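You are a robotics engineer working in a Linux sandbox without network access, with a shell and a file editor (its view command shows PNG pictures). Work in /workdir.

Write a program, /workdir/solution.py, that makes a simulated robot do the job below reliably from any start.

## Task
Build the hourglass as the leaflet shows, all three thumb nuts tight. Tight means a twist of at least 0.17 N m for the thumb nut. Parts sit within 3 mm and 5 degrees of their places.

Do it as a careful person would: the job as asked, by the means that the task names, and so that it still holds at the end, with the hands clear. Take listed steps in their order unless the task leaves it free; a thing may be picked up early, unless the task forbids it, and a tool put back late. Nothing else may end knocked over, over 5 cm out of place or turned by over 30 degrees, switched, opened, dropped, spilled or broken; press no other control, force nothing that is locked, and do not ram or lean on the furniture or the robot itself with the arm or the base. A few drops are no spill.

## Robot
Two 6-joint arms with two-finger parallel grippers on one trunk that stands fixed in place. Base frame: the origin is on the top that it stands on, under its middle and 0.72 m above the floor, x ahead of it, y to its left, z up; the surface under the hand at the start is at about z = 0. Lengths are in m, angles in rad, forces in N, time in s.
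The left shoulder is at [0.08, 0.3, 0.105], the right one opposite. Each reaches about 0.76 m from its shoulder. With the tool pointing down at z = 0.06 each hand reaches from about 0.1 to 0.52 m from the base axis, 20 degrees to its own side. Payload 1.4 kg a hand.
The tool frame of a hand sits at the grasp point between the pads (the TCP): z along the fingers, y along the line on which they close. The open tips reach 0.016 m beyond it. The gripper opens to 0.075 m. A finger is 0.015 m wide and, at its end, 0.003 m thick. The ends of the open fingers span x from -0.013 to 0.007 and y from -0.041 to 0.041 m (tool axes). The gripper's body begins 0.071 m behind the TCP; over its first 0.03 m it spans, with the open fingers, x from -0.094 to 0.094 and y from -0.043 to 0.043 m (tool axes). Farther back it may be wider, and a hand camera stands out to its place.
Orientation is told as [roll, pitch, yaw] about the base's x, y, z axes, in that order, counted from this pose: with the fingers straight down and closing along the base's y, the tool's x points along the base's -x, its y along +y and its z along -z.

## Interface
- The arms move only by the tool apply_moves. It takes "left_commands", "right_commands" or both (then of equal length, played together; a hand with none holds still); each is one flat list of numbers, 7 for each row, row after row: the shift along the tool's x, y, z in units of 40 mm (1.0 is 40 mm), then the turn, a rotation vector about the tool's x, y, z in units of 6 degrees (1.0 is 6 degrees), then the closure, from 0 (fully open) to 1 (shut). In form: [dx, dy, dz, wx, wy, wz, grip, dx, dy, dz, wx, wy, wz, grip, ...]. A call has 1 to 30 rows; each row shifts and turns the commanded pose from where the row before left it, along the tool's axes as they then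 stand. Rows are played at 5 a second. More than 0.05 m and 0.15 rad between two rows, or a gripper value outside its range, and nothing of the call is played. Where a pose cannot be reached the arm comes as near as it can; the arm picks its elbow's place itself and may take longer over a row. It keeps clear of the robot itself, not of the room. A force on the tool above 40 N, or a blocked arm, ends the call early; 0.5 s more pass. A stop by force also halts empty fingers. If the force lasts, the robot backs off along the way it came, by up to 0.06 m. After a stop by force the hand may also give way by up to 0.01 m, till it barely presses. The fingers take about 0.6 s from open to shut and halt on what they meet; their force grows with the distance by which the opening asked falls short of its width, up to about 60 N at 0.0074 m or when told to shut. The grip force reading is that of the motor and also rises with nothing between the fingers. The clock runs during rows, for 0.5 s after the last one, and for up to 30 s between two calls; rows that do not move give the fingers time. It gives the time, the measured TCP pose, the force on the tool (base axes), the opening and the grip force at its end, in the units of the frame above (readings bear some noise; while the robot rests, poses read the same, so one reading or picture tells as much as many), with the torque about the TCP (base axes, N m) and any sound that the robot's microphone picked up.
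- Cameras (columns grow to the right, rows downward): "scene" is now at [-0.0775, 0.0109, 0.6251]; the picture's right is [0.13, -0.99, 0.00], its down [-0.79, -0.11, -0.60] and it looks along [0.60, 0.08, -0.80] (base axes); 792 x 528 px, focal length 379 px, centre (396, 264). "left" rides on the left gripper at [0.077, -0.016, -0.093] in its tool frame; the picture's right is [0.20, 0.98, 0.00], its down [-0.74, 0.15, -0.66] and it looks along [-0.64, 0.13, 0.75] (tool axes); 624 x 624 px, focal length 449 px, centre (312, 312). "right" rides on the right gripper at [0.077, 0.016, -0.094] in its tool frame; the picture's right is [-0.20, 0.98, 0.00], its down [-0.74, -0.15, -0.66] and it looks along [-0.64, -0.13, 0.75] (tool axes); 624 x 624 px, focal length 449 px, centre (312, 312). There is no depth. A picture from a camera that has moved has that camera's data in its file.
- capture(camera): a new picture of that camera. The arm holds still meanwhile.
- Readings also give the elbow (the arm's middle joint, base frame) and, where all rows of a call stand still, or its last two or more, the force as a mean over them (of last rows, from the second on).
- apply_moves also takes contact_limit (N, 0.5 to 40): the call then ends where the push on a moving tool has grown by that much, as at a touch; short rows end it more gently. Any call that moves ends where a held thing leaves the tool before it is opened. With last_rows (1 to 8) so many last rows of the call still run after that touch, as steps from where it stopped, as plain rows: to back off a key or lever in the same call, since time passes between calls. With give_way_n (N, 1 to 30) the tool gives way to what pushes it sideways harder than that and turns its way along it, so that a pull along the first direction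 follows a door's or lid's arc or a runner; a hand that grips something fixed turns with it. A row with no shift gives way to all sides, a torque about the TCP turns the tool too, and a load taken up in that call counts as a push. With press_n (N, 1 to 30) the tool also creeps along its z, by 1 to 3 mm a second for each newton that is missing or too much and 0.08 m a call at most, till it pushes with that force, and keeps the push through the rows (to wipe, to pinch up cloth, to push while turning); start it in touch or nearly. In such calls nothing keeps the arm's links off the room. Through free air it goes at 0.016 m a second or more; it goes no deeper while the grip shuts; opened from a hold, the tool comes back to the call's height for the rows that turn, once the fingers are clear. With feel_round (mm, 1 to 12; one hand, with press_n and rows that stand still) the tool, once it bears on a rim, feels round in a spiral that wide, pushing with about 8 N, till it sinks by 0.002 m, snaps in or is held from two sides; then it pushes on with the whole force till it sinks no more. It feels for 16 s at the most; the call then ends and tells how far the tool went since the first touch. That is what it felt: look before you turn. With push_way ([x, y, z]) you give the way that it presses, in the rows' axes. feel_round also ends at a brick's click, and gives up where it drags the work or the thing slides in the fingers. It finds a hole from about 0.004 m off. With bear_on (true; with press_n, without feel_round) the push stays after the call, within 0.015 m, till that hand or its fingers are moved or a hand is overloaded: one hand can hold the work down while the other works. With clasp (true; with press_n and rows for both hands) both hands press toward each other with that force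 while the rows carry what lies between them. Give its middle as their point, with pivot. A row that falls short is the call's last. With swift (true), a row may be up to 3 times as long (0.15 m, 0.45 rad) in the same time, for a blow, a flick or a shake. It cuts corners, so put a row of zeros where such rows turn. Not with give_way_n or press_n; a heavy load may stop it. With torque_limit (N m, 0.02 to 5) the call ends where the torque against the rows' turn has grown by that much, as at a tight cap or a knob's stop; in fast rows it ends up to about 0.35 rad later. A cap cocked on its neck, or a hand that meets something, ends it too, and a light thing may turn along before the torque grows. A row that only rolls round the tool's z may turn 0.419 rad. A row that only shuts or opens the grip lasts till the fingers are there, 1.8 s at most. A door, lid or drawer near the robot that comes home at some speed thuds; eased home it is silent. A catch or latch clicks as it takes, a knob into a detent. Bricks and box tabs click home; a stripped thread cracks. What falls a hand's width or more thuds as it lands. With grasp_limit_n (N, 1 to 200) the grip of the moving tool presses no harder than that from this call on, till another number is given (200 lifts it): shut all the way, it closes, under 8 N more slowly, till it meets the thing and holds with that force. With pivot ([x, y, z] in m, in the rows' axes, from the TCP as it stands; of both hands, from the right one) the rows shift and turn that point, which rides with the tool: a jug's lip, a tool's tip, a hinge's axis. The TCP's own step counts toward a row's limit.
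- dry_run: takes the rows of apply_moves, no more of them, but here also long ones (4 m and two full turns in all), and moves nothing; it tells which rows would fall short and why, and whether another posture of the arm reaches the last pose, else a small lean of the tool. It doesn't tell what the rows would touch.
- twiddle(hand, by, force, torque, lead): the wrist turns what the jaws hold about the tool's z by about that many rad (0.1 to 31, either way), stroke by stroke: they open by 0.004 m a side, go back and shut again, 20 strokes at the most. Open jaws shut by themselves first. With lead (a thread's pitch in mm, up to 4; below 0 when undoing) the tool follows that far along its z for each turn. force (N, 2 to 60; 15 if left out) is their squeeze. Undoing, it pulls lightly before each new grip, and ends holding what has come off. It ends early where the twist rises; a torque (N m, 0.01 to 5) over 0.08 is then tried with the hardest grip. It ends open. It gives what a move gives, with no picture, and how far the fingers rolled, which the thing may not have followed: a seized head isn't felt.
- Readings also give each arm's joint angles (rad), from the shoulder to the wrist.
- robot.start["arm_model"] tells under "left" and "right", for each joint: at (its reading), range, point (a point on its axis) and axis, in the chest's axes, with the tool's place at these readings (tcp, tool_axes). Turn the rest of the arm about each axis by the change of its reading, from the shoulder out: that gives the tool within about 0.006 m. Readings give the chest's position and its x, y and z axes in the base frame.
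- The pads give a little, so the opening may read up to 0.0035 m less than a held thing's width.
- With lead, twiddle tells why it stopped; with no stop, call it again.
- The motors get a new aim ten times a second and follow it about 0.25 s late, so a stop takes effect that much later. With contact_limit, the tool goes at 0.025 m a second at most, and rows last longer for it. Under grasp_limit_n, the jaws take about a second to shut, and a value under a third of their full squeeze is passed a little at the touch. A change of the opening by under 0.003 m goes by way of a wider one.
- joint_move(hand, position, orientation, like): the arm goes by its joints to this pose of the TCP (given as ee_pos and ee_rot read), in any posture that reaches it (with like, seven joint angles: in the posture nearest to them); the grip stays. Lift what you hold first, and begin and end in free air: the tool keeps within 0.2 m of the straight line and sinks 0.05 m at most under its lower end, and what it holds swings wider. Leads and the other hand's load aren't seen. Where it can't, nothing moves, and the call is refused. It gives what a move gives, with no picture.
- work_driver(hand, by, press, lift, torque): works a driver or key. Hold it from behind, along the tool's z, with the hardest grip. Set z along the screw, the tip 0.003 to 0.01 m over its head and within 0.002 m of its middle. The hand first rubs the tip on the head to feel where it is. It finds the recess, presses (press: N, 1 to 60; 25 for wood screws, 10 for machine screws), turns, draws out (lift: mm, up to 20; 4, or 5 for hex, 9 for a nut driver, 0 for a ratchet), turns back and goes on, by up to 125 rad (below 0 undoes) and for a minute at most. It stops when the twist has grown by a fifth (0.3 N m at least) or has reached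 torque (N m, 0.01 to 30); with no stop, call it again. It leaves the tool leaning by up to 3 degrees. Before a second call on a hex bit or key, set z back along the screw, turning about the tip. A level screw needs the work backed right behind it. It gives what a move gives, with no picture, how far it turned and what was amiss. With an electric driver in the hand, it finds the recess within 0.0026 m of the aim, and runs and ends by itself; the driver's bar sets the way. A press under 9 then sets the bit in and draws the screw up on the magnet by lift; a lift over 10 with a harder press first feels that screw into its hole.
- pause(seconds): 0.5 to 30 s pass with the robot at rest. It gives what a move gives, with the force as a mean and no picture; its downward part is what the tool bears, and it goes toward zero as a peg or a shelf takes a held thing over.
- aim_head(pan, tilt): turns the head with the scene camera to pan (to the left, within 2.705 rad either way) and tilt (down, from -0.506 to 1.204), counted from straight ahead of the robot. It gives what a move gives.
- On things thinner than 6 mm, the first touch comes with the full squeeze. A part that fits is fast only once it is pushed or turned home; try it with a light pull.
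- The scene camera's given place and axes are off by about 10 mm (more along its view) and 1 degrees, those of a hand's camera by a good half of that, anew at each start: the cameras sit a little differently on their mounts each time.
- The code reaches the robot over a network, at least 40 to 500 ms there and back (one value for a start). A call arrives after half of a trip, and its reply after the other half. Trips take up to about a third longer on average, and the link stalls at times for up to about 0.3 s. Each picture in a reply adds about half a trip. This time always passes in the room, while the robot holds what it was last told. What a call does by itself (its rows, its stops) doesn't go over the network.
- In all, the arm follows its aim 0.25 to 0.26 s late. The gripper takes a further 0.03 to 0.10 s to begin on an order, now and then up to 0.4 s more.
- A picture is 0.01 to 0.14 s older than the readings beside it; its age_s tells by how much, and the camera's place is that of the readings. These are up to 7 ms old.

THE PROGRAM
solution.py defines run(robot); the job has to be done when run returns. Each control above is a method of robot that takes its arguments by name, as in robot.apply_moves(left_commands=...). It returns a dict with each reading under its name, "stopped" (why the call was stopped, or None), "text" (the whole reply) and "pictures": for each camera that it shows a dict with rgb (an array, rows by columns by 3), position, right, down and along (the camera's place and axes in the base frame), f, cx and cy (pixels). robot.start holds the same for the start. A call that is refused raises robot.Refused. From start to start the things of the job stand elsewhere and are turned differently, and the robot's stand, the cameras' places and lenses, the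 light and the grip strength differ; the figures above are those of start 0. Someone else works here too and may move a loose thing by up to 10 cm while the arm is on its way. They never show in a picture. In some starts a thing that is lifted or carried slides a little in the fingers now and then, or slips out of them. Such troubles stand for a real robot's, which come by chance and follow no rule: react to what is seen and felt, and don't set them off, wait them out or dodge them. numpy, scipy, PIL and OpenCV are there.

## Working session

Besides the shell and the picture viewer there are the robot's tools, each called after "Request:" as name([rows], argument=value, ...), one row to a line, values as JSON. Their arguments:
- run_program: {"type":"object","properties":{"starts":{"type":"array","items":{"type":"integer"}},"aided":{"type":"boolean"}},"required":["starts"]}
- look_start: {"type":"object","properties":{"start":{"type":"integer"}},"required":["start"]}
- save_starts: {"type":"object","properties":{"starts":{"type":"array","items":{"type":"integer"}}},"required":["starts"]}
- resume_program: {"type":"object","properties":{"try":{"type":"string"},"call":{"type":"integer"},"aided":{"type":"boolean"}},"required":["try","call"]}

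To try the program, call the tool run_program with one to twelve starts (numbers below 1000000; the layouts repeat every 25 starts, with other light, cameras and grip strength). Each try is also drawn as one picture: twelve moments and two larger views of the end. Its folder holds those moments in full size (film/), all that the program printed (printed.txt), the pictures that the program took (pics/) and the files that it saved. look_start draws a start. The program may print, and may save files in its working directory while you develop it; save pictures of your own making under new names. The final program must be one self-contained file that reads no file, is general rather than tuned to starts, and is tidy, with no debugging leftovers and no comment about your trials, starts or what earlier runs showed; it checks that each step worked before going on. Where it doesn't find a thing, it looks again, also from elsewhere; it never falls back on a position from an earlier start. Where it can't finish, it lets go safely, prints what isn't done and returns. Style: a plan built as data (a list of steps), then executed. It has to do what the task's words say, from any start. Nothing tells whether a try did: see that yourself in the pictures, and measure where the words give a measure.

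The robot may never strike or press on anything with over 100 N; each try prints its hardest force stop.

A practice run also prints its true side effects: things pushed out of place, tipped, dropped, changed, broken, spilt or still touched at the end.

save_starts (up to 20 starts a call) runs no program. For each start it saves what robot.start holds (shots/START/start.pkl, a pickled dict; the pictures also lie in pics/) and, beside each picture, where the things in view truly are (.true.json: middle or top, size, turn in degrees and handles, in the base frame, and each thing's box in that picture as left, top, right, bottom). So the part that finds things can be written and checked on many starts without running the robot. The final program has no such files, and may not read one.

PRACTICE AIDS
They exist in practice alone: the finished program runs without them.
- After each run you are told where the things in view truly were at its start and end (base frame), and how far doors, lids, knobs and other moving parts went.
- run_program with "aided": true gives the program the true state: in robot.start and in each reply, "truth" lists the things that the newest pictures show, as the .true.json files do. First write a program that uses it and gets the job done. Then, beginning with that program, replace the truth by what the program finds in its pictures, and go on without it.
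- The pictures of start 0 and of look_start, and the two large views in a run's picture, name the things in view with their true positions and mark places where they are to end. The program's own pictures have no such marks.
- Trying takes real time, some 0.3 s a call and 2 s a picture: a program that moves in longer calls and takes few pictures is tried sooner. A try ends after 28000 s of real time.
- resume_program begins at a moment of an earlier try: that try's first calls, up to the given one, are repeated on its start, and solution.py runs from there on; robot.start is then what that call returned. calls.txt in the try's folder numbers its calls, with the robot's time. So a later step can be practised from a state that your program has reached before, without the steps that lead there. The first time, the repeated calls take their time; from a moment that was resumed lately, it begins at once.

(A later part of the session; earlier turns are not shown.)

```bash
cd /workdir; cat src/92_skills.py
```

```text
# ------------------------------------------------------------------ skills

LINE_UP_GAP = 4 * MM
# Where to aim when a part has not gone on, along and across the camera's view.
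SECOND_TRIES = np.array([(0, 0), (1, 0), (-1, 0), (2, 0), (-2, 0), (0.5, 1), (0.5, -1), (-1, 1),
                         (-1, -1), (3, 0), (-3, 0), (2, 1), (2, -1)]) * MM


@dataclass
class Turning:
    """How a nut is turned: the fingers' squeeze, their pace, and the twist that stops them."""
    force: float
    pace: float
    torque: float


RUN_DOWN, TIGHTEN = Turning(20, GENTLE, 0.22), Turning(45, 4 * MM, 0.26)


class Builder:
    """The skills that the steps of the plan call on."""

    def __init__(self, robot):
        self.world = World(robot)
        self.movers = {side: Mover(self.world, arm) for side, arm in self.world.arms.items()}
        self.scout = Scout(self.world, self.movers)
        self.grip = None

    def holder(self):
        return next((mover for mover in self.movers.values() if mover.arm.held), None)

    def lift_hands(self, _):
        self.scout.lift_hands()

    def survey(self, _):
        self.scout.survey()

    # Taking hold

    def fetch(self, seat):
        """Ends with a part in a hand, held so that it can be fitted; gives that hand's mover."""
        for _ in range(5):
            mover = self.holder() or self.pick_up(seat)
            if self.grip.fits and np.isfinite(self.landing(mover, seat).cost):
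                return mover
            self.grip.penalty += self.grip.fits
            places = Places(self.world, mover.arm.held)
            self.set_down(mover, places, places.onward(seat)[1])
        raise Trouble(f"the {seat.shape.name} can't be brought into a grip that serves")

    def spare_parts(self, shape):
        """The parts to choose from; one that lies amiss on the foot comes before all others."""
        world = self.world
        if not world.loose(shape):
            self.scout.search(shape)
        return [part for part in world.loose(shape) if part.parent is world.foot] or world.loose(shape)

    def pick_up(self, seat):
        world, parts = self.world, self.spare_parts(seat.shape)
        pick = choose_pick(world, parts, seat)
        if np.isinf(pick.cost):
            pick = choose_pick(world, parts, seat, by_table=True)
        if np.isinf(pick.cost):
            place, eyes = parts[0].middle, []
            for _ in range(2):
                self.scout.view(self.scout.nearest(place), place, 0.25, parts[0], eyes)
                self.scout.comb(SEARCH_ORDER)
            raise Trouble(f"no {seat.shape.name} can be taken as it lies")
        mover = self.movers[pick.arm.side]
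        self.scout.ready(mover)
        if not pick.part.found:
            raise Trouble(f"the {seat.shape.name} was not where it had been seen")
        self.take(mover, pick.part, pick.grip, pick.approach)
        return mover

    def take(self, mover, part, grip, approach):
        world, arm = self.world, mover.arm
        mover.travel(approach.postures[0], grip.opening)
        tool = turn(Z, approach.spin) @ grip.tool
        for height in (18 * MM, 0.0):
            self.sight(mover, part)
            room = Room(world, arm, grip.opening, touched=[part])
            way = shift(z=np.linspace(height + 20 * MM, 0, 4)) @ part.pose @ tool
            postures, spare = arm.solve(way)
            if (spare.min() < 0 or room.clearance(postures).min() < -2 * MM
                    or norm((way[0, :3, 3] - arm.pose[:3, 3])[:2]) > 15 * MM):
                raise Trouble(f"the {part.shape.name} lies otherwise than it seemed")
            goal = shift(z=height) @ part.pose @ tool
            mover.glide(shift(z=1.5 * MM) @ goal, GENTLE if height else SLOW)
            mover.settle(goal, goal[:3, 3], tolerance(2.5, 2 + height / 4, 5, 8))
        world.look(arm.side, [part])
        goal = part.pose @ tool
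        mover.settle(goal, goal[:3, 3], tolerance(1.6, 1.2, 4, 6))
        mover.shut(grip.force)
        if abs(arm.gap - grip.width) > 5 * MM:
            mover.open_to(grip.opening)
            part.loosen(3 * part.leeway())
            raise Trouble(f"the fingers did not close on the {part.shape.name}")
        lift = 40 * MM
        if part.parent is world.foot and part.shape in (COLLAR, COLUMN, TOP):
            lift = ROD_TOP + 12 * MM - part.local[2, 3]
        self.note_hold(arm, part, inverse(tool))
        self.grip = grip
        mover.glide(shift(z=lift) @ arm.pose, GENTLE / 2)
        self.check_hold(mover)

    @staticmethod
    def note_hold(arm, part, meant):
        """The jaws have centred the part between them and squared it to their pads."""
        part.attach(arm)
        part.loosen(part.leeway() * [0.5, 12, 0.5, 4, 0.7, 4])
        square = np.r_[0, 0, 0, unit(cross(part.local[:3, 2], np.eye(3)[Y]))]
        centred = twist_about(PAD - part.local[:3, 3])[Y]
        part.measure(arm, meant, np.outer(square, square) / DEG ** 2
                     + np.outer(centred, centred) / (0.5 * MM) ** 2)
        arm.held = part

    def sight(self, mover, part):
        """Makes sure with the hand's camera that a loose part is still there."""
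        world = self.world
        world.look(mover.arm.side)
        if not world.sees(part):
            place = part.middle
            world.forget(part)
            self.scout.comb([part.shape], [part.shape], around=place)
            if not part.found:
                mover.withdraw()
                self.scout.search(part.shape, place)
            raise Trouble(f"the {part.shape.name} was not where it had been seen")
        self.scout.comb(SEARCH_ORDER)

    def has_slipped(self, arm):
        return arm.held and arm.gap < self.grip.width / 2 + 2 * MM

    def check_hold(self, mover, others=None):
        """Makes sure that the part is still in the fingers, and sees how it sits in them."""
        arm, part = mover.arm, mover.arm.held
        if self.has_slipped(arm):
            raise Trouble(f"the {part.shape.name} has slipped out of the fingers")
        part.loosen(0.1 * part.leeway())
        self.world.look(arm.side, others and [*others, part])

    def set_down(self, mover, places, onward=0.0):
        """Puts the held part on the table, at the place from which it is best to go on."""
        world, arm, part = self.world, mover.arm, mover.arm.held
        costs = places.reaching(arm, part.local, self.grip.opening) + np.reshape(onward, (-1, 1))
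        if np.isinf(costs.min(initial=np.inf)):
            raise Trouble(f"there is no place to set the {part.shape.name} down")
        place = places.poses[np.unravel_index(costs.argmin(), costs.shape)]
        mover.travel(arm.solve(shift(z=HOVER) @ place @ inverse(part.local))[0])
        for height in (10 * MM, 0.0):
            self.check_hold(mover)
            goal = shift(z=height) @ place @ inverse(part.local)
            mover.glide(shift(z=2 * MM) @ goal, GENTLE / 2)
            mover.settle(goal, place[:3, 3], tolerance(6, 1 + height / 4, 2, 20))
        mover.open_to(self.grip.opening)
        arm.held = None
        place[:2, 3] = part.pose[:2, 3]
        part.put(world.base, place, doubt(4, 0.3, 0.3, 6))
        mover.withdraw()
        self.scout.view(mover, part.middle, 0.25, part)
        self.sight(mover, part)

    # Putting in place

    def place_of(self, seat):
        """The seat's pose, in line with the part that it mates with."""
        pose = self.world.foot.pose @ seat.pose
        for mate in self.world.assembly():
            if mate.shape is seat.mate:
                pose[:2, 3] = (mate.pose @ shift(z=mate.shape.height))[:2, 3]
        return pose

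    def landing(self, mover, seat):
        arm, part = mover.arm, mover.arm.held
        return cheapest(seat_approaches(self.world, arm, part, part.local, arm.gap + 8 * MM, seat,
                                        seat_spins(part.shape), -0.02))

    def bring(self, mover, seat):
        """Carries the held part to the seat and lowers it there."""
        world, part = self.world, mover.arm.held
        approach, foot_was = self.landing(mover, seat), world.foot.pose
        mover.travel(approach.postures[0])
        self.check_hold(mover)
        if not world.sees(world.foot):
            self.scout.glance(world.foot.middle)
        if world.foot.misses or norm((world.foot.pose - foot_was)[:3, 3]) > 8 * MM:
            self.scout.comb([FOOT])
            raise Trouble("the foot is not where it had been seen")

        def tools(way, place):
            shifts = shift(*world.foot.pose[:3, :3] @ np.reshape(way, (-1, 3)).T)
            return shifts @ place @ turn(Z, approach.spin) @ inverse(part.local)

        over = seat.entry + LINE_UP_GAP
        before = approach.way[approach.way[:, 2] > over + 3 * MM]
        mover.glide(tools(np.vstack([before, UP * (over + MM)]), self.place_of(seat)), GENTLE / 2)
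        if seat.entry:
            self.enter(mover, seat, approach.spin)
        end = approach.way[-1] + UP * MM
        for lift in () if seat.shape is NUT else (0.0, 4 * MM, 4 * MM):
            place = world.foot.pose @ seat.pose
            if seat.entry and not seat.slides:
                goal = tools(UP * (self.height_over(part, seat) + lift), place)[0]
                mover.settle(goal, part.pose[:3, 3], tolerance(0.7, 2, 2, 1 + 20 * bool(seat.mate)))
            if self.height_over(part, seat) > end[2] + 1.5 * MM:
                mover.glide(tools(end, place), GENTLE / 2, free=False)
            if seat.shape is not TOP:
                break
            self.check_hold(mover, world.assembly())
            if self.height_over(part, seat) < 6 * MM:
                break

    def height_over(self, part, seat):
        return (part.pose - self.place_of(seat))[2, 3]

    def enter(self, mover, seat, spin):
        """Lines the part up over its rod or hole and dips it, until it goes on."""
        arm, part = mover.arm, mover.arm.held

        def sink(depth, pace):
            """Lowers it by the shoulder alone; gives how far it is below the entry."""
            way = self.height_over(part, seat) - seat.entry + depth
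            mover.follow(arm.joints + [[0, way / fall, 0, 0, 0, 0]], pace, free=False)
            return seat.entry - self.height_over(part, seat)

        enough = 3.5 * MM if seat.shape is NUT else 6 * MM
        for aside in SECOND_TRIES:
            fall = self.line_up(mover, seat, spin, aside)
            for depth, least in np.array([(6, 1.0), (10, 3.0), (13, 6.0)]) * MM:
                sunk = sink(depth, SLOW / 2)
                LOG('dip', aside, depth, sunk, mover.lag())
                if sunk > enough and self.is_on(mover, seat, enough - 1.5 * MM):
                    return
                if not least < sunk < enough:
                    break
            sink(-LINE_UP_GAP - 2 * MM, SLOW)
        raise Trouble(f"the {part.shape.name} doesn't go on")

    def is_on(self, mover, seat, depth):
        """Looks whether the held part has gone on so deep, and not slid in the fingers or past."""
        self.check_hold(mover, self.world.assembly())
        off = (mover.arm.held.pose - self.place_of(seat))[:3, 3]
        LOG('is_on', off * 1000, (seat.entry - off[2]) * 1000)
        return off[2] < seat.entry - depth and norm(off[:2]) < 5 * MM

    def line_up(self, mover, seat, spin, aside):
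        """Puts the part on the arc by which the shoulder alone will lower it into place.

        Gives how far it falls for each radian of the shoulder.
        """
        world, arm, part = self.world, mover.arm, mover.arm.held
        for tries_left in reversed(range(5)):
            self.check_hold(mover, world.assembly())
            mouth = shift(z=seat.entry) @ self.place_of(seat) @ turn(Z, spin)
            arc = (twist_about(mouth[:3, 3]) @ arm.twists)[:3, 1]
            view = unit((mouth - arm.camera.pose)[:3, 3] * [1, 1, 0])
            goal = shift(*arc / arc[2] * LINE_UP_GAP + aside @ [view, cross(UP, view)]) @ mouth
            along_arc = np.eye(6)
            along_arc[:2, 2] = -arc[:2] / arc[2]
            scale = tolerance(0.4, 2.5, 4, 0.5 if part.shape is TOP else 15) @ along_arc
            if not tries_left or norm(scale @ twist_to(goal, part.pose)) < 1.3:
                return -arc[2]
            if lean(inverse(goal) @ part.pose) > 3 * DEG:
                mover.glide(shift(z=2 * MM) @ goal @ inverse(part.local), SLOW)
            mover.settle(goal @ inverse(part.local), goal[:3, 3], scale)

    def release(self, mover, seat):
        """Lets the part go where it is; it should come to rest on the seat."""
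        world, part = self.world, mover.arm.held
        mover.open_to(min(self.grip.width + 12 * MM, self.grip.opening))
        self.suppose_seated(mover.arm, seat)
        mover.withdraw()
        return part

    def suppose_seated(self, arm, seat):
        """The part has left the hand over the seat."""
        part, foot = arm.held, self.world.foot
        was, arm.held = part.pose_in(foot), None
        rest = turn(Z, heading(was[:3, 0]))
        rest[:3, 3] = *was[:2, 3], NUT_START if seat.shape is NUT else seat.pose[2, 3]
        if seat.shape in (COLLAR, COLUMN, NUT):
            rest[:2, 3] = seat.pose[:2, 3]
        part.put(foot, rest, doubt(1.2, 1.5, 1.2, 1))

    def locate(self, part, seat=None):
        """Looks at a part on the foot; from elsewhere too, unless it is seen on its seat."""
        world, mover = self.world, self.scout.nearest(part.middle)
        eyes, seen = [mover.arm.camera.pose[:3, 3]], False
        world.look(mover.arm.side)
        for tries_left in reversed(range(4)):
            seen |= world.sees(part)
            if seen and (seat is None or self.sits(part, seat)):
                return
            if tries_left:
                self.scout.view(mover, part.middle, 0.2, part, eyes)
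        if seen:
            raise Trouble(f"the {part.shape.name} doesn't sit right")
        place = part.middle
        world.forget(part)
        self.scout.search(part.shape, place)
        raise Trouble(f"the {part.shape.name} has not stayed in its place")

    @staticmethod
    def sits(part, seat):
        off = twist_to(part.local, seat.pose)
        slack = NUT_START - NUT_LEVEL if part.shape is NUT else 0
        return (norm(off[:2]) < 2.8 * MM and -2.5 * MM < off[2] < 2.5 * MM + slack
                and lean(part.local) < 4 * DEG)

    def occupant(self, seat):
        """The part that is thought to be on the seat, if any."""
        return next((part for part in self.world.all_of(seat.shape)
                     if part.found and part.parent is self.world.foot and self.sits(part, seat)), None)

    def fit(self, seat):
        """Fetches a part, puts it on its seat and checks it there."""
        part = self.occupant(seat)
        if part is None:
            mover = self.fetch(seat)
            self.bring(mover, seat)
            part = self.release(mover, seat)
        self.locate(part, seat)
        part.fitted = True
        return part

    # The cork ring in the recess

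    def slide_in(self, seat):
        """Sets a cork ring down on the foot and slides it into the recess.

        The hand is too wide to hold the ring over the recess, between the rods.
        """
        world = self.world
        ring = next((cork for cork in world.loose(CORK) if cork.parent is world.foot), None)
        if ring is None:
            gap = min((in_gap(rod) for rod in RODS), key=self.cost_of_gap)
            mover = self.fetch(gap)
            self.bring(mover, gap)
            ring = self.release(mover, gap)
        for _ in range(8):
            self.locate(ring)
            if self.sits(ring, seat):
                ring.fitted = True
                return
            self.push(ring, self.place_of(seat)[:3, 3])
        raise Trouble("the cork ring doesn't drop into the recess")

    def cost_of_gap(self, gap):
        """How hard it is to set a cork ring down in this gap and to push it on from there."""
        world, mover = self.world, self.holder()
        cost = min(pushes(world, arm, world.foot, self.place_of(gap)[:3, 3], world.foot.middle)[0]
                   for arm in world.arms.values())
        if mover:
            return cost + min(self.landing(mover, gap).cost, 50)
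        return cost + min(choose_pick(world, self.spare_parts(CORK), gap).cost, 50)

    def push(self, ring, goal):
        """Pushes a ring on the foot a stretch toward the goal."""
        world, start = self.world, ring.pose[:3, 3]
        options = {mover: pushes(world, mover.arm, ring, start, goal)
                   for mover in self.movers.values()}
        mover = min(options, key=lambda mover: options[mover][0])
        cost, tool = options[mover]
        if np.isinf(cost):
            raise Trouble("the fingers can't get behind the cork ring")
        self.scout.ready(mover)
        arm, way, left = mover.arm, unit((goal - start) * [1, 1, 0]), norm((goal - start)[:2])
        length = left + 4 * MM if left < 20 * MM else min(left - 12 * MM, 21 * MM)
        behind = shift(*-4 * MM * way) @ tool
        off = twist_to(behind, arm.pose)
        if norm(off[:3]) > 15 * MM or norm(off[3:]) > 0.15:
            mover.withdraw()
            above = shift(*-10 * MM * way + 18 * MM * UP) @ behind
            mover.travel(arm.solve(above)[0], 0.0)
            world.look(arm.side)
        mover.glide(shift(z=MM) @ behind, SLOW)
        mover.settle(behind, behind[:3, 3], tolerance(1.0, 1.0, 4, 4))
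        mover.glide(shift(*length * way) @ tool, SLOW / 2)
        moved = np.clip(dot((arm.pose - tool)[:3, 3], way), 0, left)
        rest = shift(*moved * way) @ ring.pose
        rest[2, 3] = RECESS_FLOOR + 2 * MM if left - moved < 4 * MM else FOOT_HEIGHT
        ring.put(world.foot, inverse(world.foot.pose) @ shift(*rest[:3, 3]),
                 doubt(2.5, 2.5, 4) if left - moved < 8 * MM else doubt(2.5, 0.3, 0.3))
        mover.glide(shift(*-4 * MM * way) @ arm.pose, SLOW)

    # The thumb nuts

    def screw_on(self, seat):
        """Sets a thumb nut on its rod and turns it down to the top."""
        nut = self.fit(seat)
        for stopped_after in self.strokes(nut, seat, RUN_DOWN, turns=8):
            if nut.local[2, 3] < NUT_LEVEL + (MM if stopped_after is None else 2 * MM):
                break
        self.scout.at_work.withdraw()
        self.locate(nut, seat)
        if nut.local[2, 3] > NUT_LEVEL + 3 * MM:
            raise Trouble("the thumb nut doesn't run down its thread")

    def tighten(self, seat):
        """Turns a nut with a hard grip until it twice in a row resists the twist at once."""
        nut, firm = self.fit(seat), 0
        for stopped_after in self.strokes(nut, seat, TIGHTEN, turns=4):
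            firm = firm + 1 if stopped_after is not None and stopped_after < 25 * DEG else 0
            if firm == 2:
                self.scout.at_work.withdraw()
                return self.locate(nut, seat)
        raise Trouble("the thumb nut doesn't come tight")

    def strokes(self, nut, seat, turning, turns):
        """Turns a nut clockwise, with a new hold for each stroke.

        Yields the angle at which the twist has ended each stroke, or None if it has not.
        """
        world = self.world
        arm, grip, spins = choose_stroke(world, nut)
        mover = self.movers[arm.side]
        self.scout.ready(mover)

        def tools(spins, lift=0.0):
            place = (world.foot.pose @ seat.pose)[:2, 3]
            return shift(*place, max(nut.pose[2, 3], NUT_LEVEL) + lift) @ turn(Z, spins) @ grip.tool

        def turned():
            return wrap(spins[0] - heading(arm.pose[:3, 1]) + np.pi / 2 - 2) + 2

        postures, spare = arm.solve(tools(spins, 30 * MM))
        mover.travel(postures[(spare + 0.1 * spins).argmax()], grip.opening)
        for _ in range(int(turns * 2 * np.pi / (spins[0] - spins[-1]))):
            mover.glide(tools(spins[0] - np.linspace(turned(), 0, 12)[1:], 4 * MM), FAST)
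            nut.loosen(doubt(0.1, 0.4, 0.2))
            world.look(arm.side, [world.foot, world.top, nut])
            mover.glide(tools(spins[0]), SLOW)
            mover.settle(tools(spins[0]), nut.middle, tolerance(1.2, 1.2, 4, 8))
            mover.shut(turning.force)
            before, stopped_after = turned(), None
            try:
                if abs(arm.gap - grip.width) > 4 * MM:
                    raise Trouble("the fingers did not close on the thumb nut")
                mover.glide(tools(spins[1:], -0.5 * MM), turning.pace, free=False,
                            torque_limit=turning.torque)
            except Stopped as stop:
                if "torque" in str(stop):
                    stopped_after = turned() - before
                elif "left the tool" not in str(stop):
                    raise
            finally:
                LOG('stroke', nut.local[2, 3], np.degrees(turned() - before), stopped_after is not None, mover.lag(), np.array(mover.reading[arm.side + "_ft_torque"]), np.array(mover.reading[arm.side + "_wrist_force"]), arm.gap)
                mover.open_to(grip.opening)
            yield stopped_after

    # When something has gone wrong

    def recover(self, seat):
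        """Gets the hands out of the way, and finds what has slipped from them or been moved."""
        world, lost = self.world, None
        for mover in self.movers.values():
            arm, part = mover.arm, mover.arm.held
            over_seat = part and world.foot.found and norm(
                (part.pose - self.place_of(seat))[:2, 3]) < 4 * MM
            if self.has_slipped(arm) and over_seat:
                self.suppose_seated(arm, seat)
            elif self.has_slipped(arm):
                arm.held, lost = None, (part.shape, part.middle)
                world.forget(part)
            elif over_seat and self.height_over(part, seat) < seat.entry + 10 * MM:
                rise = seat.entry + 12 * MM - self.height_over(part, seat)
                mover.glide(shift(z=rise) @ arm.pose, SLOW, free=False)
            if mover not in self.scout.parked:
                mover.withdraw()
        if lost:
            self.scout.search(*lost)
        if self.scout.calibrated and not world.foot.found:
            self.scout.search(FOOT)

    def let_go(self):
        """Sets down what is held and folds the arms away."""
        mover = self.holder()
        if mover:
            with contextlib.suppress(Trouble):
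                self.set_down(mover, Places(self.world, mover.arm.held))
        for mover in self.movers.values():
            with contextlib.suppress(Trouble):
                self.scout.park(mover)
```

```bash
cd /workdir; cat src/85_grasp.py src/95_plan.py
```

```text
# ------------------------------------------------------------------ grasps

SPINS = np.arange(0, 360, 10) * DEG
HOVER = 60 * MM
REGRASP = 6.0   # the cost of setting a part down and taking it again
HAND_AXES = np.array([hand_axes(azimuth * DEG, tilt * DEG) @ turn(Z, roll * DEG)
                      for azimuth in range(0, 360, 15) for tilt in (12, 22, 32, 45, 60)
                      for roll in range(0, 360, 20)])
SHUT_FINGERS = np.array([[x, y * thickness, z] for y in (-1, 1) for back in (0, 1)
                         for z, least, thickness in np.linspace((16, -7, 3), (-12, -28, 7), 12)
                         for x in [least if back else 7]]) * MM


@dataclass
class Grip:
    """A way to hold a part: the tool's pose in the part's frame, and the jaws' settings."""
    tool: np.ndarray
    width: float
    opening: float
    force: float
    penalty: float
    fits: bool = True   # whether it may serve to fit the part, not just to move it about


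def pinches(width, opening, force, tilts, tip_heights, asides=(0,)):
    """Grips across an upright part, with the fingertips down to some heights (mm, degrees)."""
    grips = []
    for tilt, (rank, height), aside in itertools.product(tilts, enumerate(tip_heights), asides):
        tool = hand_axes(0, tilt * DEG)
        tool[:3, 3] = -tool[:3, :3] @ PAD + [0, aside * MM, 0]
        tool[2, 3] += height * MM - carry(tool, FINGERTIPS[1].corners)[:, 2].min()
        grips.append(Grip(tool, width * MM, opening * MM, force,
                          0.3 * rank + abs(tilt - 27) / 60))
    return grips


def clasps(width, opening, force, tilts, height, short, fits=True):
    """Grips for a lying part, at a height on its axis, with the pads so far short of the axis."""
    return [Grip(shift(z=height * MM) @ hand_axes(0, tilt * DEG) @ shift(*-PAD - short * MM * UP),
                 width * MM, opening * MM, force, 1.5, fits) for tilt in tilts]


GRIPS = {
    CORK: pinches(40, 58, 10, (-30, -22, -15, 0, 12, 20, 27, 34, 40, 45), (2.5,)),
    BULB: (pinches(24, 46, 18, (20, 27, 35, 45, 60, 75), (142,))
           + clasps(56, 75, 25, (30, 45, 60, 75, 90, 105, 120, -45, -60, -75, -90), 123, -3, False)
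           + clasps(56, 75, 25, (75, 90, 105, 120, 135, -60, -75, -90), 29, -3, False)),
    COLLAR: (pinches(19.6, 40, 20, (-15, 0, 12, 20, 27, 34, 42, 55, 65), (13,))
             + clasps(19.6, 40, 20, (40, 60, 75, 90, 105, 125), 15, 3)),
    COLUMN: (pinches(16, 38, 15, (20, 27, 35, 45, 60, 75), (55, 75, 95))
             + clasps(16, 38, 15, (45, 60, 75, 90, 105, 125), 70, 4)),
    TOP: pinches(53, 72, 45, (12, 17, 22, 27, 33), (3,), (41.5, -41.5)),
    NUT: (pinches(24, 44, 15, (-15, 0, 12, 17, 22, 27, 33, 45, 55), (2,))
          + clasps(24, 44, 15, (40, 60, 75, 90, 110, -135), 9, 1)),
}
STROKE_GRIPS = pinches(24, 40, 20, (12, 17, 22, 27, 33, 45), (3,))


@dataclass
class Seat:
    """Where a part belongs on the foot, and the ways by which it can be brought there."""
    shape: Shape
    pose: np.ndarray
    ways: list              # each a list of shifts from the seat, ending with none
    entry: float            # the height above the seat at which it must be in line
    slides: bool = False    # whether it may slide down the last stretch by itself
    mate: Shape = None      # the loose part, fitted before, that it must be in line with


@dataclass
class Approach:
    """Postures that lead the hand to a part or a seat."""
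    cost: float
    postures: np.ndarray = None
    spin: float = 0.0
    way: np.ndarray = None


@dataclass
class Pick:
    """Which arm takes which part, and how."""
    cost: float
    arm: Arm = None
    part: Thing = None
    grip: Grip = None
    approach: Approach = None


def cheapest(options):
    return min(options, key=lambda option: option.cost)


def stations(corners, step=20 * MM):
    """Points along a broken line."""
    corners = np.array(corners, float)
    return np.vstack([corners[0]] + [np.linspace(a, b, int(norm(b - a) / step) + 2)[1:]
                                     for a, b in zip(corners, corners[1:])])


def posture_costs(room, tools, reserve=0.0):
    """Postures for tool poses, and a cost that is infinite where they can't be taken.

    The reserve is an angle to keep from the joints' limits for what is not known yet.
    """
    joints, spare = room.arm.solve(tools)
    spare = spare - reserve
    usable = spare > 0.03
    clear = np.zeros(spare.shape)
    if usable.any():
        clear[usable] = room.clearance(joints[usable])
    costs = 8 * np.exp(-np.maximum(clear, 0) / (5 * MM)) + 3 * np.exp(-abs(spare) / 0.1)
    return joints, np.where(usable & (clear > 0.5 * MM), costs, np.inf)


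def pick_approaches(world, arm, part, grip):
    """For each spin about the part's axis, the way down to this grip."""
    spins = SPINS
    if abs(part.pose[2, 2]) < 0.9:
        spins = heading(part.pose[2]) + np.r_[0, 20, -20, 180, 160, 200] * DEG
    grasps = part.pose @ turn(Z, spins) @ grip.tool
    summit = max(carry(part.pose, solid.corners)[:, 2].max() for solid in part.shape.solids)
    hover = max(HOVER, summit - grasps[0, 2, 3] + 35 * MM)
    room = Room(world, arm, grip.opening, touched=[part])
    joints, costs = posture_costs(room, shift(z=np.linspace(hover, 0, 5)) @ grasps[:, None])
    costs = costs.max(1) + 6 * abs(grasps[:, 2, 1]) + grip.penalty
    return [Approach(*entry) for entry in zip(costs, joints, spins)]


def seat_approaches(world, arm, part, in_hand, gap, seat, spins, reserve):
    """For each spin about the seat's axis, the best way to bring a held part there."""
    room = Room(world, arm, gap, (part, in_hand), grazed=world.assembly())
    best = [Approach(np.inf)] * len(spins)
    for rank, way in enumerate(seat.ways):
        way = stations(way, 12 * MM if seat.slides else 20 * MM)
        poses = shift(*way.T) @ (seat.pose @ turn(Z, spins))[:, None]
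        joints, costs = posture_costs(room, world.foot.pose @ poses @ inverse(in_hand), reserve)
        costs = np.maximum.accumulate(costs, 1) + 0.2 * (rank > 0)
        may_stop = way[:, 2] < seat.entry - 15 * MM if seat.slides else norm(way) < 1e-9
        costs = np.where(may_stop, costs + way[:, 2] / (25 * MM), np.inf)
        for i, end in enumerate(costs.argmin(1)):
            if costs[i, end] < best[i].cost:
                best[i] = Approach(costs[i, end], joints[i, :end + 1], spins[i], way[:end + 1])
    return best


def seat_spins(shape):
    return np.arange(3) * 120 * DEG if shape is TOP else SPINS


def fitting_costs(world, arm, part, grip, seat):
    """For each spin about the seat's axis, how hard it is to fit a part held by this grip."""
    if not grip.fits:
        return np.full(len(SPINS), np.inf)
    landings = seat_approaches(world, arm, part, inverse(grip.tool), grip.width + 8 * MM, seat,
                               SPINS, 0.03)
    return np.array([landing.cost for landing in landings])


class Places:
    """Free places on the table, where a part can be set down to be taken in another way."""

    def __init__(self, world, part):
        self.world, self.part, shape = world, part, part.shape
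        bench = Solid([[x + aside, y - aside, z] for x, y, _ in world.bench + [world.foot.middle]
                       for z in (-1, 1) for aside in (-0.02, 0.02)])
        spots = np.array(list(itertools.product(np.arange(0, 0.6, 0.02),
                                                np.arange(-0.7, 0.7, 0.02), [0])))
        reach = np.min([norm(spots - arm.base) for arm in world.arms.values()], 0)
        spots = spots[(bench.distance(spots) < 0.02) & (reach > 0.2) & (reach < 0.5)]
        balls = np.vstack([HEAD_POLE] + [balls_of(thing.shape, thing.pose)
                                         for thing in world.found() if thing is not part])
        room = (norm(spots[:, None, :2] - balls[:, :2]) - balls[:, 3]).min(1) - shape.radius
        chosen = []
        for i in np.argsort(-room):
            if room[i] > 25 * MM and (norm(spots[chosen] - spots[i]) > 0.07).all():
                chosen.append(i)
        rests = [np.eye(4)]
        if shape not in (CORK, TOP):
            rests += [shift(z=shape.radius) @ turn(Z, yaw) @ turn(Y, np.pi / 2)
                      @ shift(z=-shape.height / 2) for yaw in np.arange(0, 360, 30) * DEG]
        places = list(itertools.product(chosen[:16], rests))
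        self.poses = np.reshape([shift(*spots[i]) @ rest @ turn(Z, SPINS[::2])
                                 for i, rest in places], (-1, len(SPINS) // 2, 4, 4))
        self.penalties = np.array([3 * np.exp(-room[i] / 0.05) + lean(rest) for i, rest in places])

    def reaching(self, arm, in_hand, gap):
        """For each place and spin, the cost of holding the part there."""
        room = Room(self.world, arm, gap, (self.part, in_hand), touched=[self.part])
        tools = self.poses @ inverse(in_hand)
        level = abs(tools[..., 2, 1]) < 0.25
        costs = np.full(level.shape, np.inf)
        costs[level] = posture_costs(room, shift(z=[0, HOVER]) @ tools[level][:, None])[1].max(1)
        return costs + self.penalties[:, None]

    def onward(self, seat):
        """What it costs to get the part to the seat from each (arm, grip), and from each place."""
        holds = list(itertools.product(self.world.arms.values(), GRIPS[seat.shape]))
        table = np.array([self.reaching(arm, inverse(grip.tool), grip.opening).min(1) + grip.penalty
                          for arm, grip in holds])
        from_holds = direct = np.array([fitting_costs(self.world, arm, self.part, grip, seat).min()
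                                        for arm, grip in holds])
        for _ in range(3):
            from_places = (table + from_holds[:, None]).min(0) + REGRASP
            from_holds = np.minimum(direct, (table + from_places).min(1, initial=np.inf))
        return from_holds, from_places


def choose_pick(world, parts, seat, by_table=False):
    """The pick that serves best for both taking and fitting, maybe by way of the table."""
    best = Pick(np.inf)
    onward = Places(world, parts[0]).onward(seat)[0] if by_table else None
    for i, (arm, grip) in enumerate(itertools.product(world.arms.values(), GRIPS[seat.shape])):
        picks = [(part, pick) for part in parts if norm(part.middle - arm.base) < 0.8
                 and (grip.fits or by_table)
                 for pick in pick_approaches(world, arm, part, grip) if pick.cost < best.cost]
        if not picks:
            continue
        costs = onward[[i]] if by_table else fitting_costs(world, arm, picks[0][0], grip, seat)
        for part, pick in picks:
            fitting = costs
            if seat.shape is TOP and not by_table:
                fitting = costs[abs(wrap(SPINS - pick.spin, 120 * DEG)) < 5 * DEG]
            best = cheapest([best, Pick(pick.cost + fitting.min(), arm, part, grip, pick)])
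    return best


def pushes(world, arm, ring, start, goal):
    """The best way for the shut fingertips to push a ring over the foot.

    Gives the cost, and the tool's pose when it touches the ring at the start.
    """
    way = unit((goal - start) * [1, 1, 0])
    tips = carry(HAND_AXES, SHUT_FINGERS)
    heights = tips[..., 2] - tips[..., 2].min(1, keepdims=True)
    ahead = tips @ way
    low = np.where(heights < 7.5 * MM, ahead, -1)
    weights = np.exp((low - low.max(1, keepdims=True)) / (0.7 * MM))[..., None]
    front = (weights * tips).sum(1) / weights.sum(1)
    tools = HAND_AXES.copy()
    tools[:, :3, 3] = start - CORK.radius * way - front
    tools[:, 2, 3] = FOOT_HEIGHT + 2 * MM - tips[..., 2].min(1)
    tools = tools[np.where(heights < 14 * MM, ahead, -1).max(1) < low.max(1) + MM]
    steps = np.outer([-8 * MM, norm((goal - start)[:2])], way)
    joints, costs = posture_costs(Room(world, arm, 0.0, touched=[ring], grazed=[world.foot]),
                                  shift(*steps.T) @ tools[:, None])
    costs = costs.max(1) - 2 * np.exp(-norm((joints[:, 0] - arm.joints) * LEVERS) / 0.05)
    return costs.min(), tools[costs.argmin()]


def choose_stroke(world, nut):
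    """The arm, the grip and the spins, from first to last, that turn a nut farthest clockwise."""
    best, most = None, 15 * DEG
    for arm, grip in itertools.product(world.arms.values(), STROKE_GRIPS):
        room = Room(world, arm, grip.opening, touched=[nut], grazed=[world.top])
        spins = heading(nut.middle - arm.base) + np.arange(90, -91, -5) * DEG
        tools = shift(*nut.pose[:3, 3]) @ turn(Z, spins) @ grip.tool
        costs = posture_costs(room, shift(z=np.array([0, 12 * MM])) @ tools[:, None])[1]
        free = costs.max(1) < 4.5
        for fits, run in itertools.groupby(range(len(spins)), free.item):
            run = spins[list(run)]
            if fits and run[0] - run[-1] - 4 * grip.penalty ** 2 > most:
                best, most = (arm, grip, run), run[0] - run[-1] - 4 * grip.penalty ** 2
    if best is None:
        raise Trouble("the hand has no room to turn the thumb nut")
    return best


def from_above(shape, x, y, z, entry, slides=False, mate=None):
    """A seat that is reached straight down from over the rods."""
    way = [(0, 0, ROD_TOP + 14 * MM - z), (0, 0, 0)]
    return Seat(shape, shift(x, y, z), [way], entry, slides, mate)


def between_rods(shape, z, entry, mate=None):
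    """A seat in the foot's recess, reached from above or through a gap between the rods."""
    seat = from_above(shape, 0, 0, z, entry, mate=mate)
    low = entry + 14 * MM
    seat.ways += [[(*-2 * rod, low), (0, 0, low), (0, 0, 0)] for rod in RODS]
    return seat


def in_gap(rod):
    """A place for a cork ring on the foot, in the gap opposite a rod."""
    ways = [[(*-out * rod, up * MM), (0, 0, 12 * MM), (0, 0, 0)]
            for out, up in ((0.6, 30), (0.8, 14), (0, 55))]
    return Seat(CORK, shift(*-1.08 * rod, FOOT_HEIGHT), ways, 0.0)


def on_rod(shape, rod, z):
    return from_above(shape, *RODS[rod], z, ROD_TOP - z, shape is not NUT)
# -------------------------------------------------------------------- plan

TRIES = 9


@dataclass
class Step:
    title: str
    skill: object
    seat: Seat = None


def for_each_rod(title, skill, shape, level):
    return [Step(f"{title} {rod + 1}", skill, on_rod(shape, rod, level)) for rod in range(3)]


PLAN = [
    Step("lift the hands clear", Builder.lift_hands),
    Step("find the parts", Builder.survey),
    Step("lay a cork ring in the foot's recess", Builder.slide_in,
         between_rods(CORK, RECESS_FLOOR, 5 * MM)),
    Step("stand the bulb in the ring", Builder.fit,
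         between_rods(BULB, BULB_LEVEL, 11 * MM, mate=CORK)),
    Step("put the other cork ring on the bulb", Builder.fit,
         from_above(CORK, 0, 0, UPPER_RING_LEVEL, 10 * MM, mate=BULB)),
    *for_each_rod("put a collar on rod", Builder.fit, COLLAR, FOOT_HEIGHT),
    *for_each_rod("put a column on rod", Builder.fit, COLUMN, COLUMN_LEVEL),
    Step("put the marble top on", Builder.fit,
         from_above(TOP, 0, 0, TOP_LEVEL, ROD_TOP - TOP_LEVEL)),
    *for_each_rod("screw a thumb nut onto rod", Builder.screw_on, NUT, NUT_LEVEL),
    *for_each_rod("tighten the thumb nut on rod", Builder.tighten, NUT, NUT_LEVEL),
]


def attempt(builder, step):
    """Does the step, again after a trouble; raises the last trouble if no try works."""
    for tries_left in reversed(range(TRIES)):
        try:
            return step.skill(builder, step.seat)
        except Trouble as trouble:
            if not tries_left:
                raise
            print(f"  {trouble}; trying again")
            with contextlib.suppress(Trouble):
                builder.recover(step.seat)


def run(robot):
    builder, pending = Builder(robot), list(PLAN)
    try:
        while pending:
            attempt(builder, pending[0])
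            pending.pop(0)
        print("The hourglass is built.")
    except (Trouble, robot.Refused) as trouble:
        print(f"Stopped: {trouble}. Not done: {'; '.join(step.title for step in pending)}.")
    builder.let_go()
```

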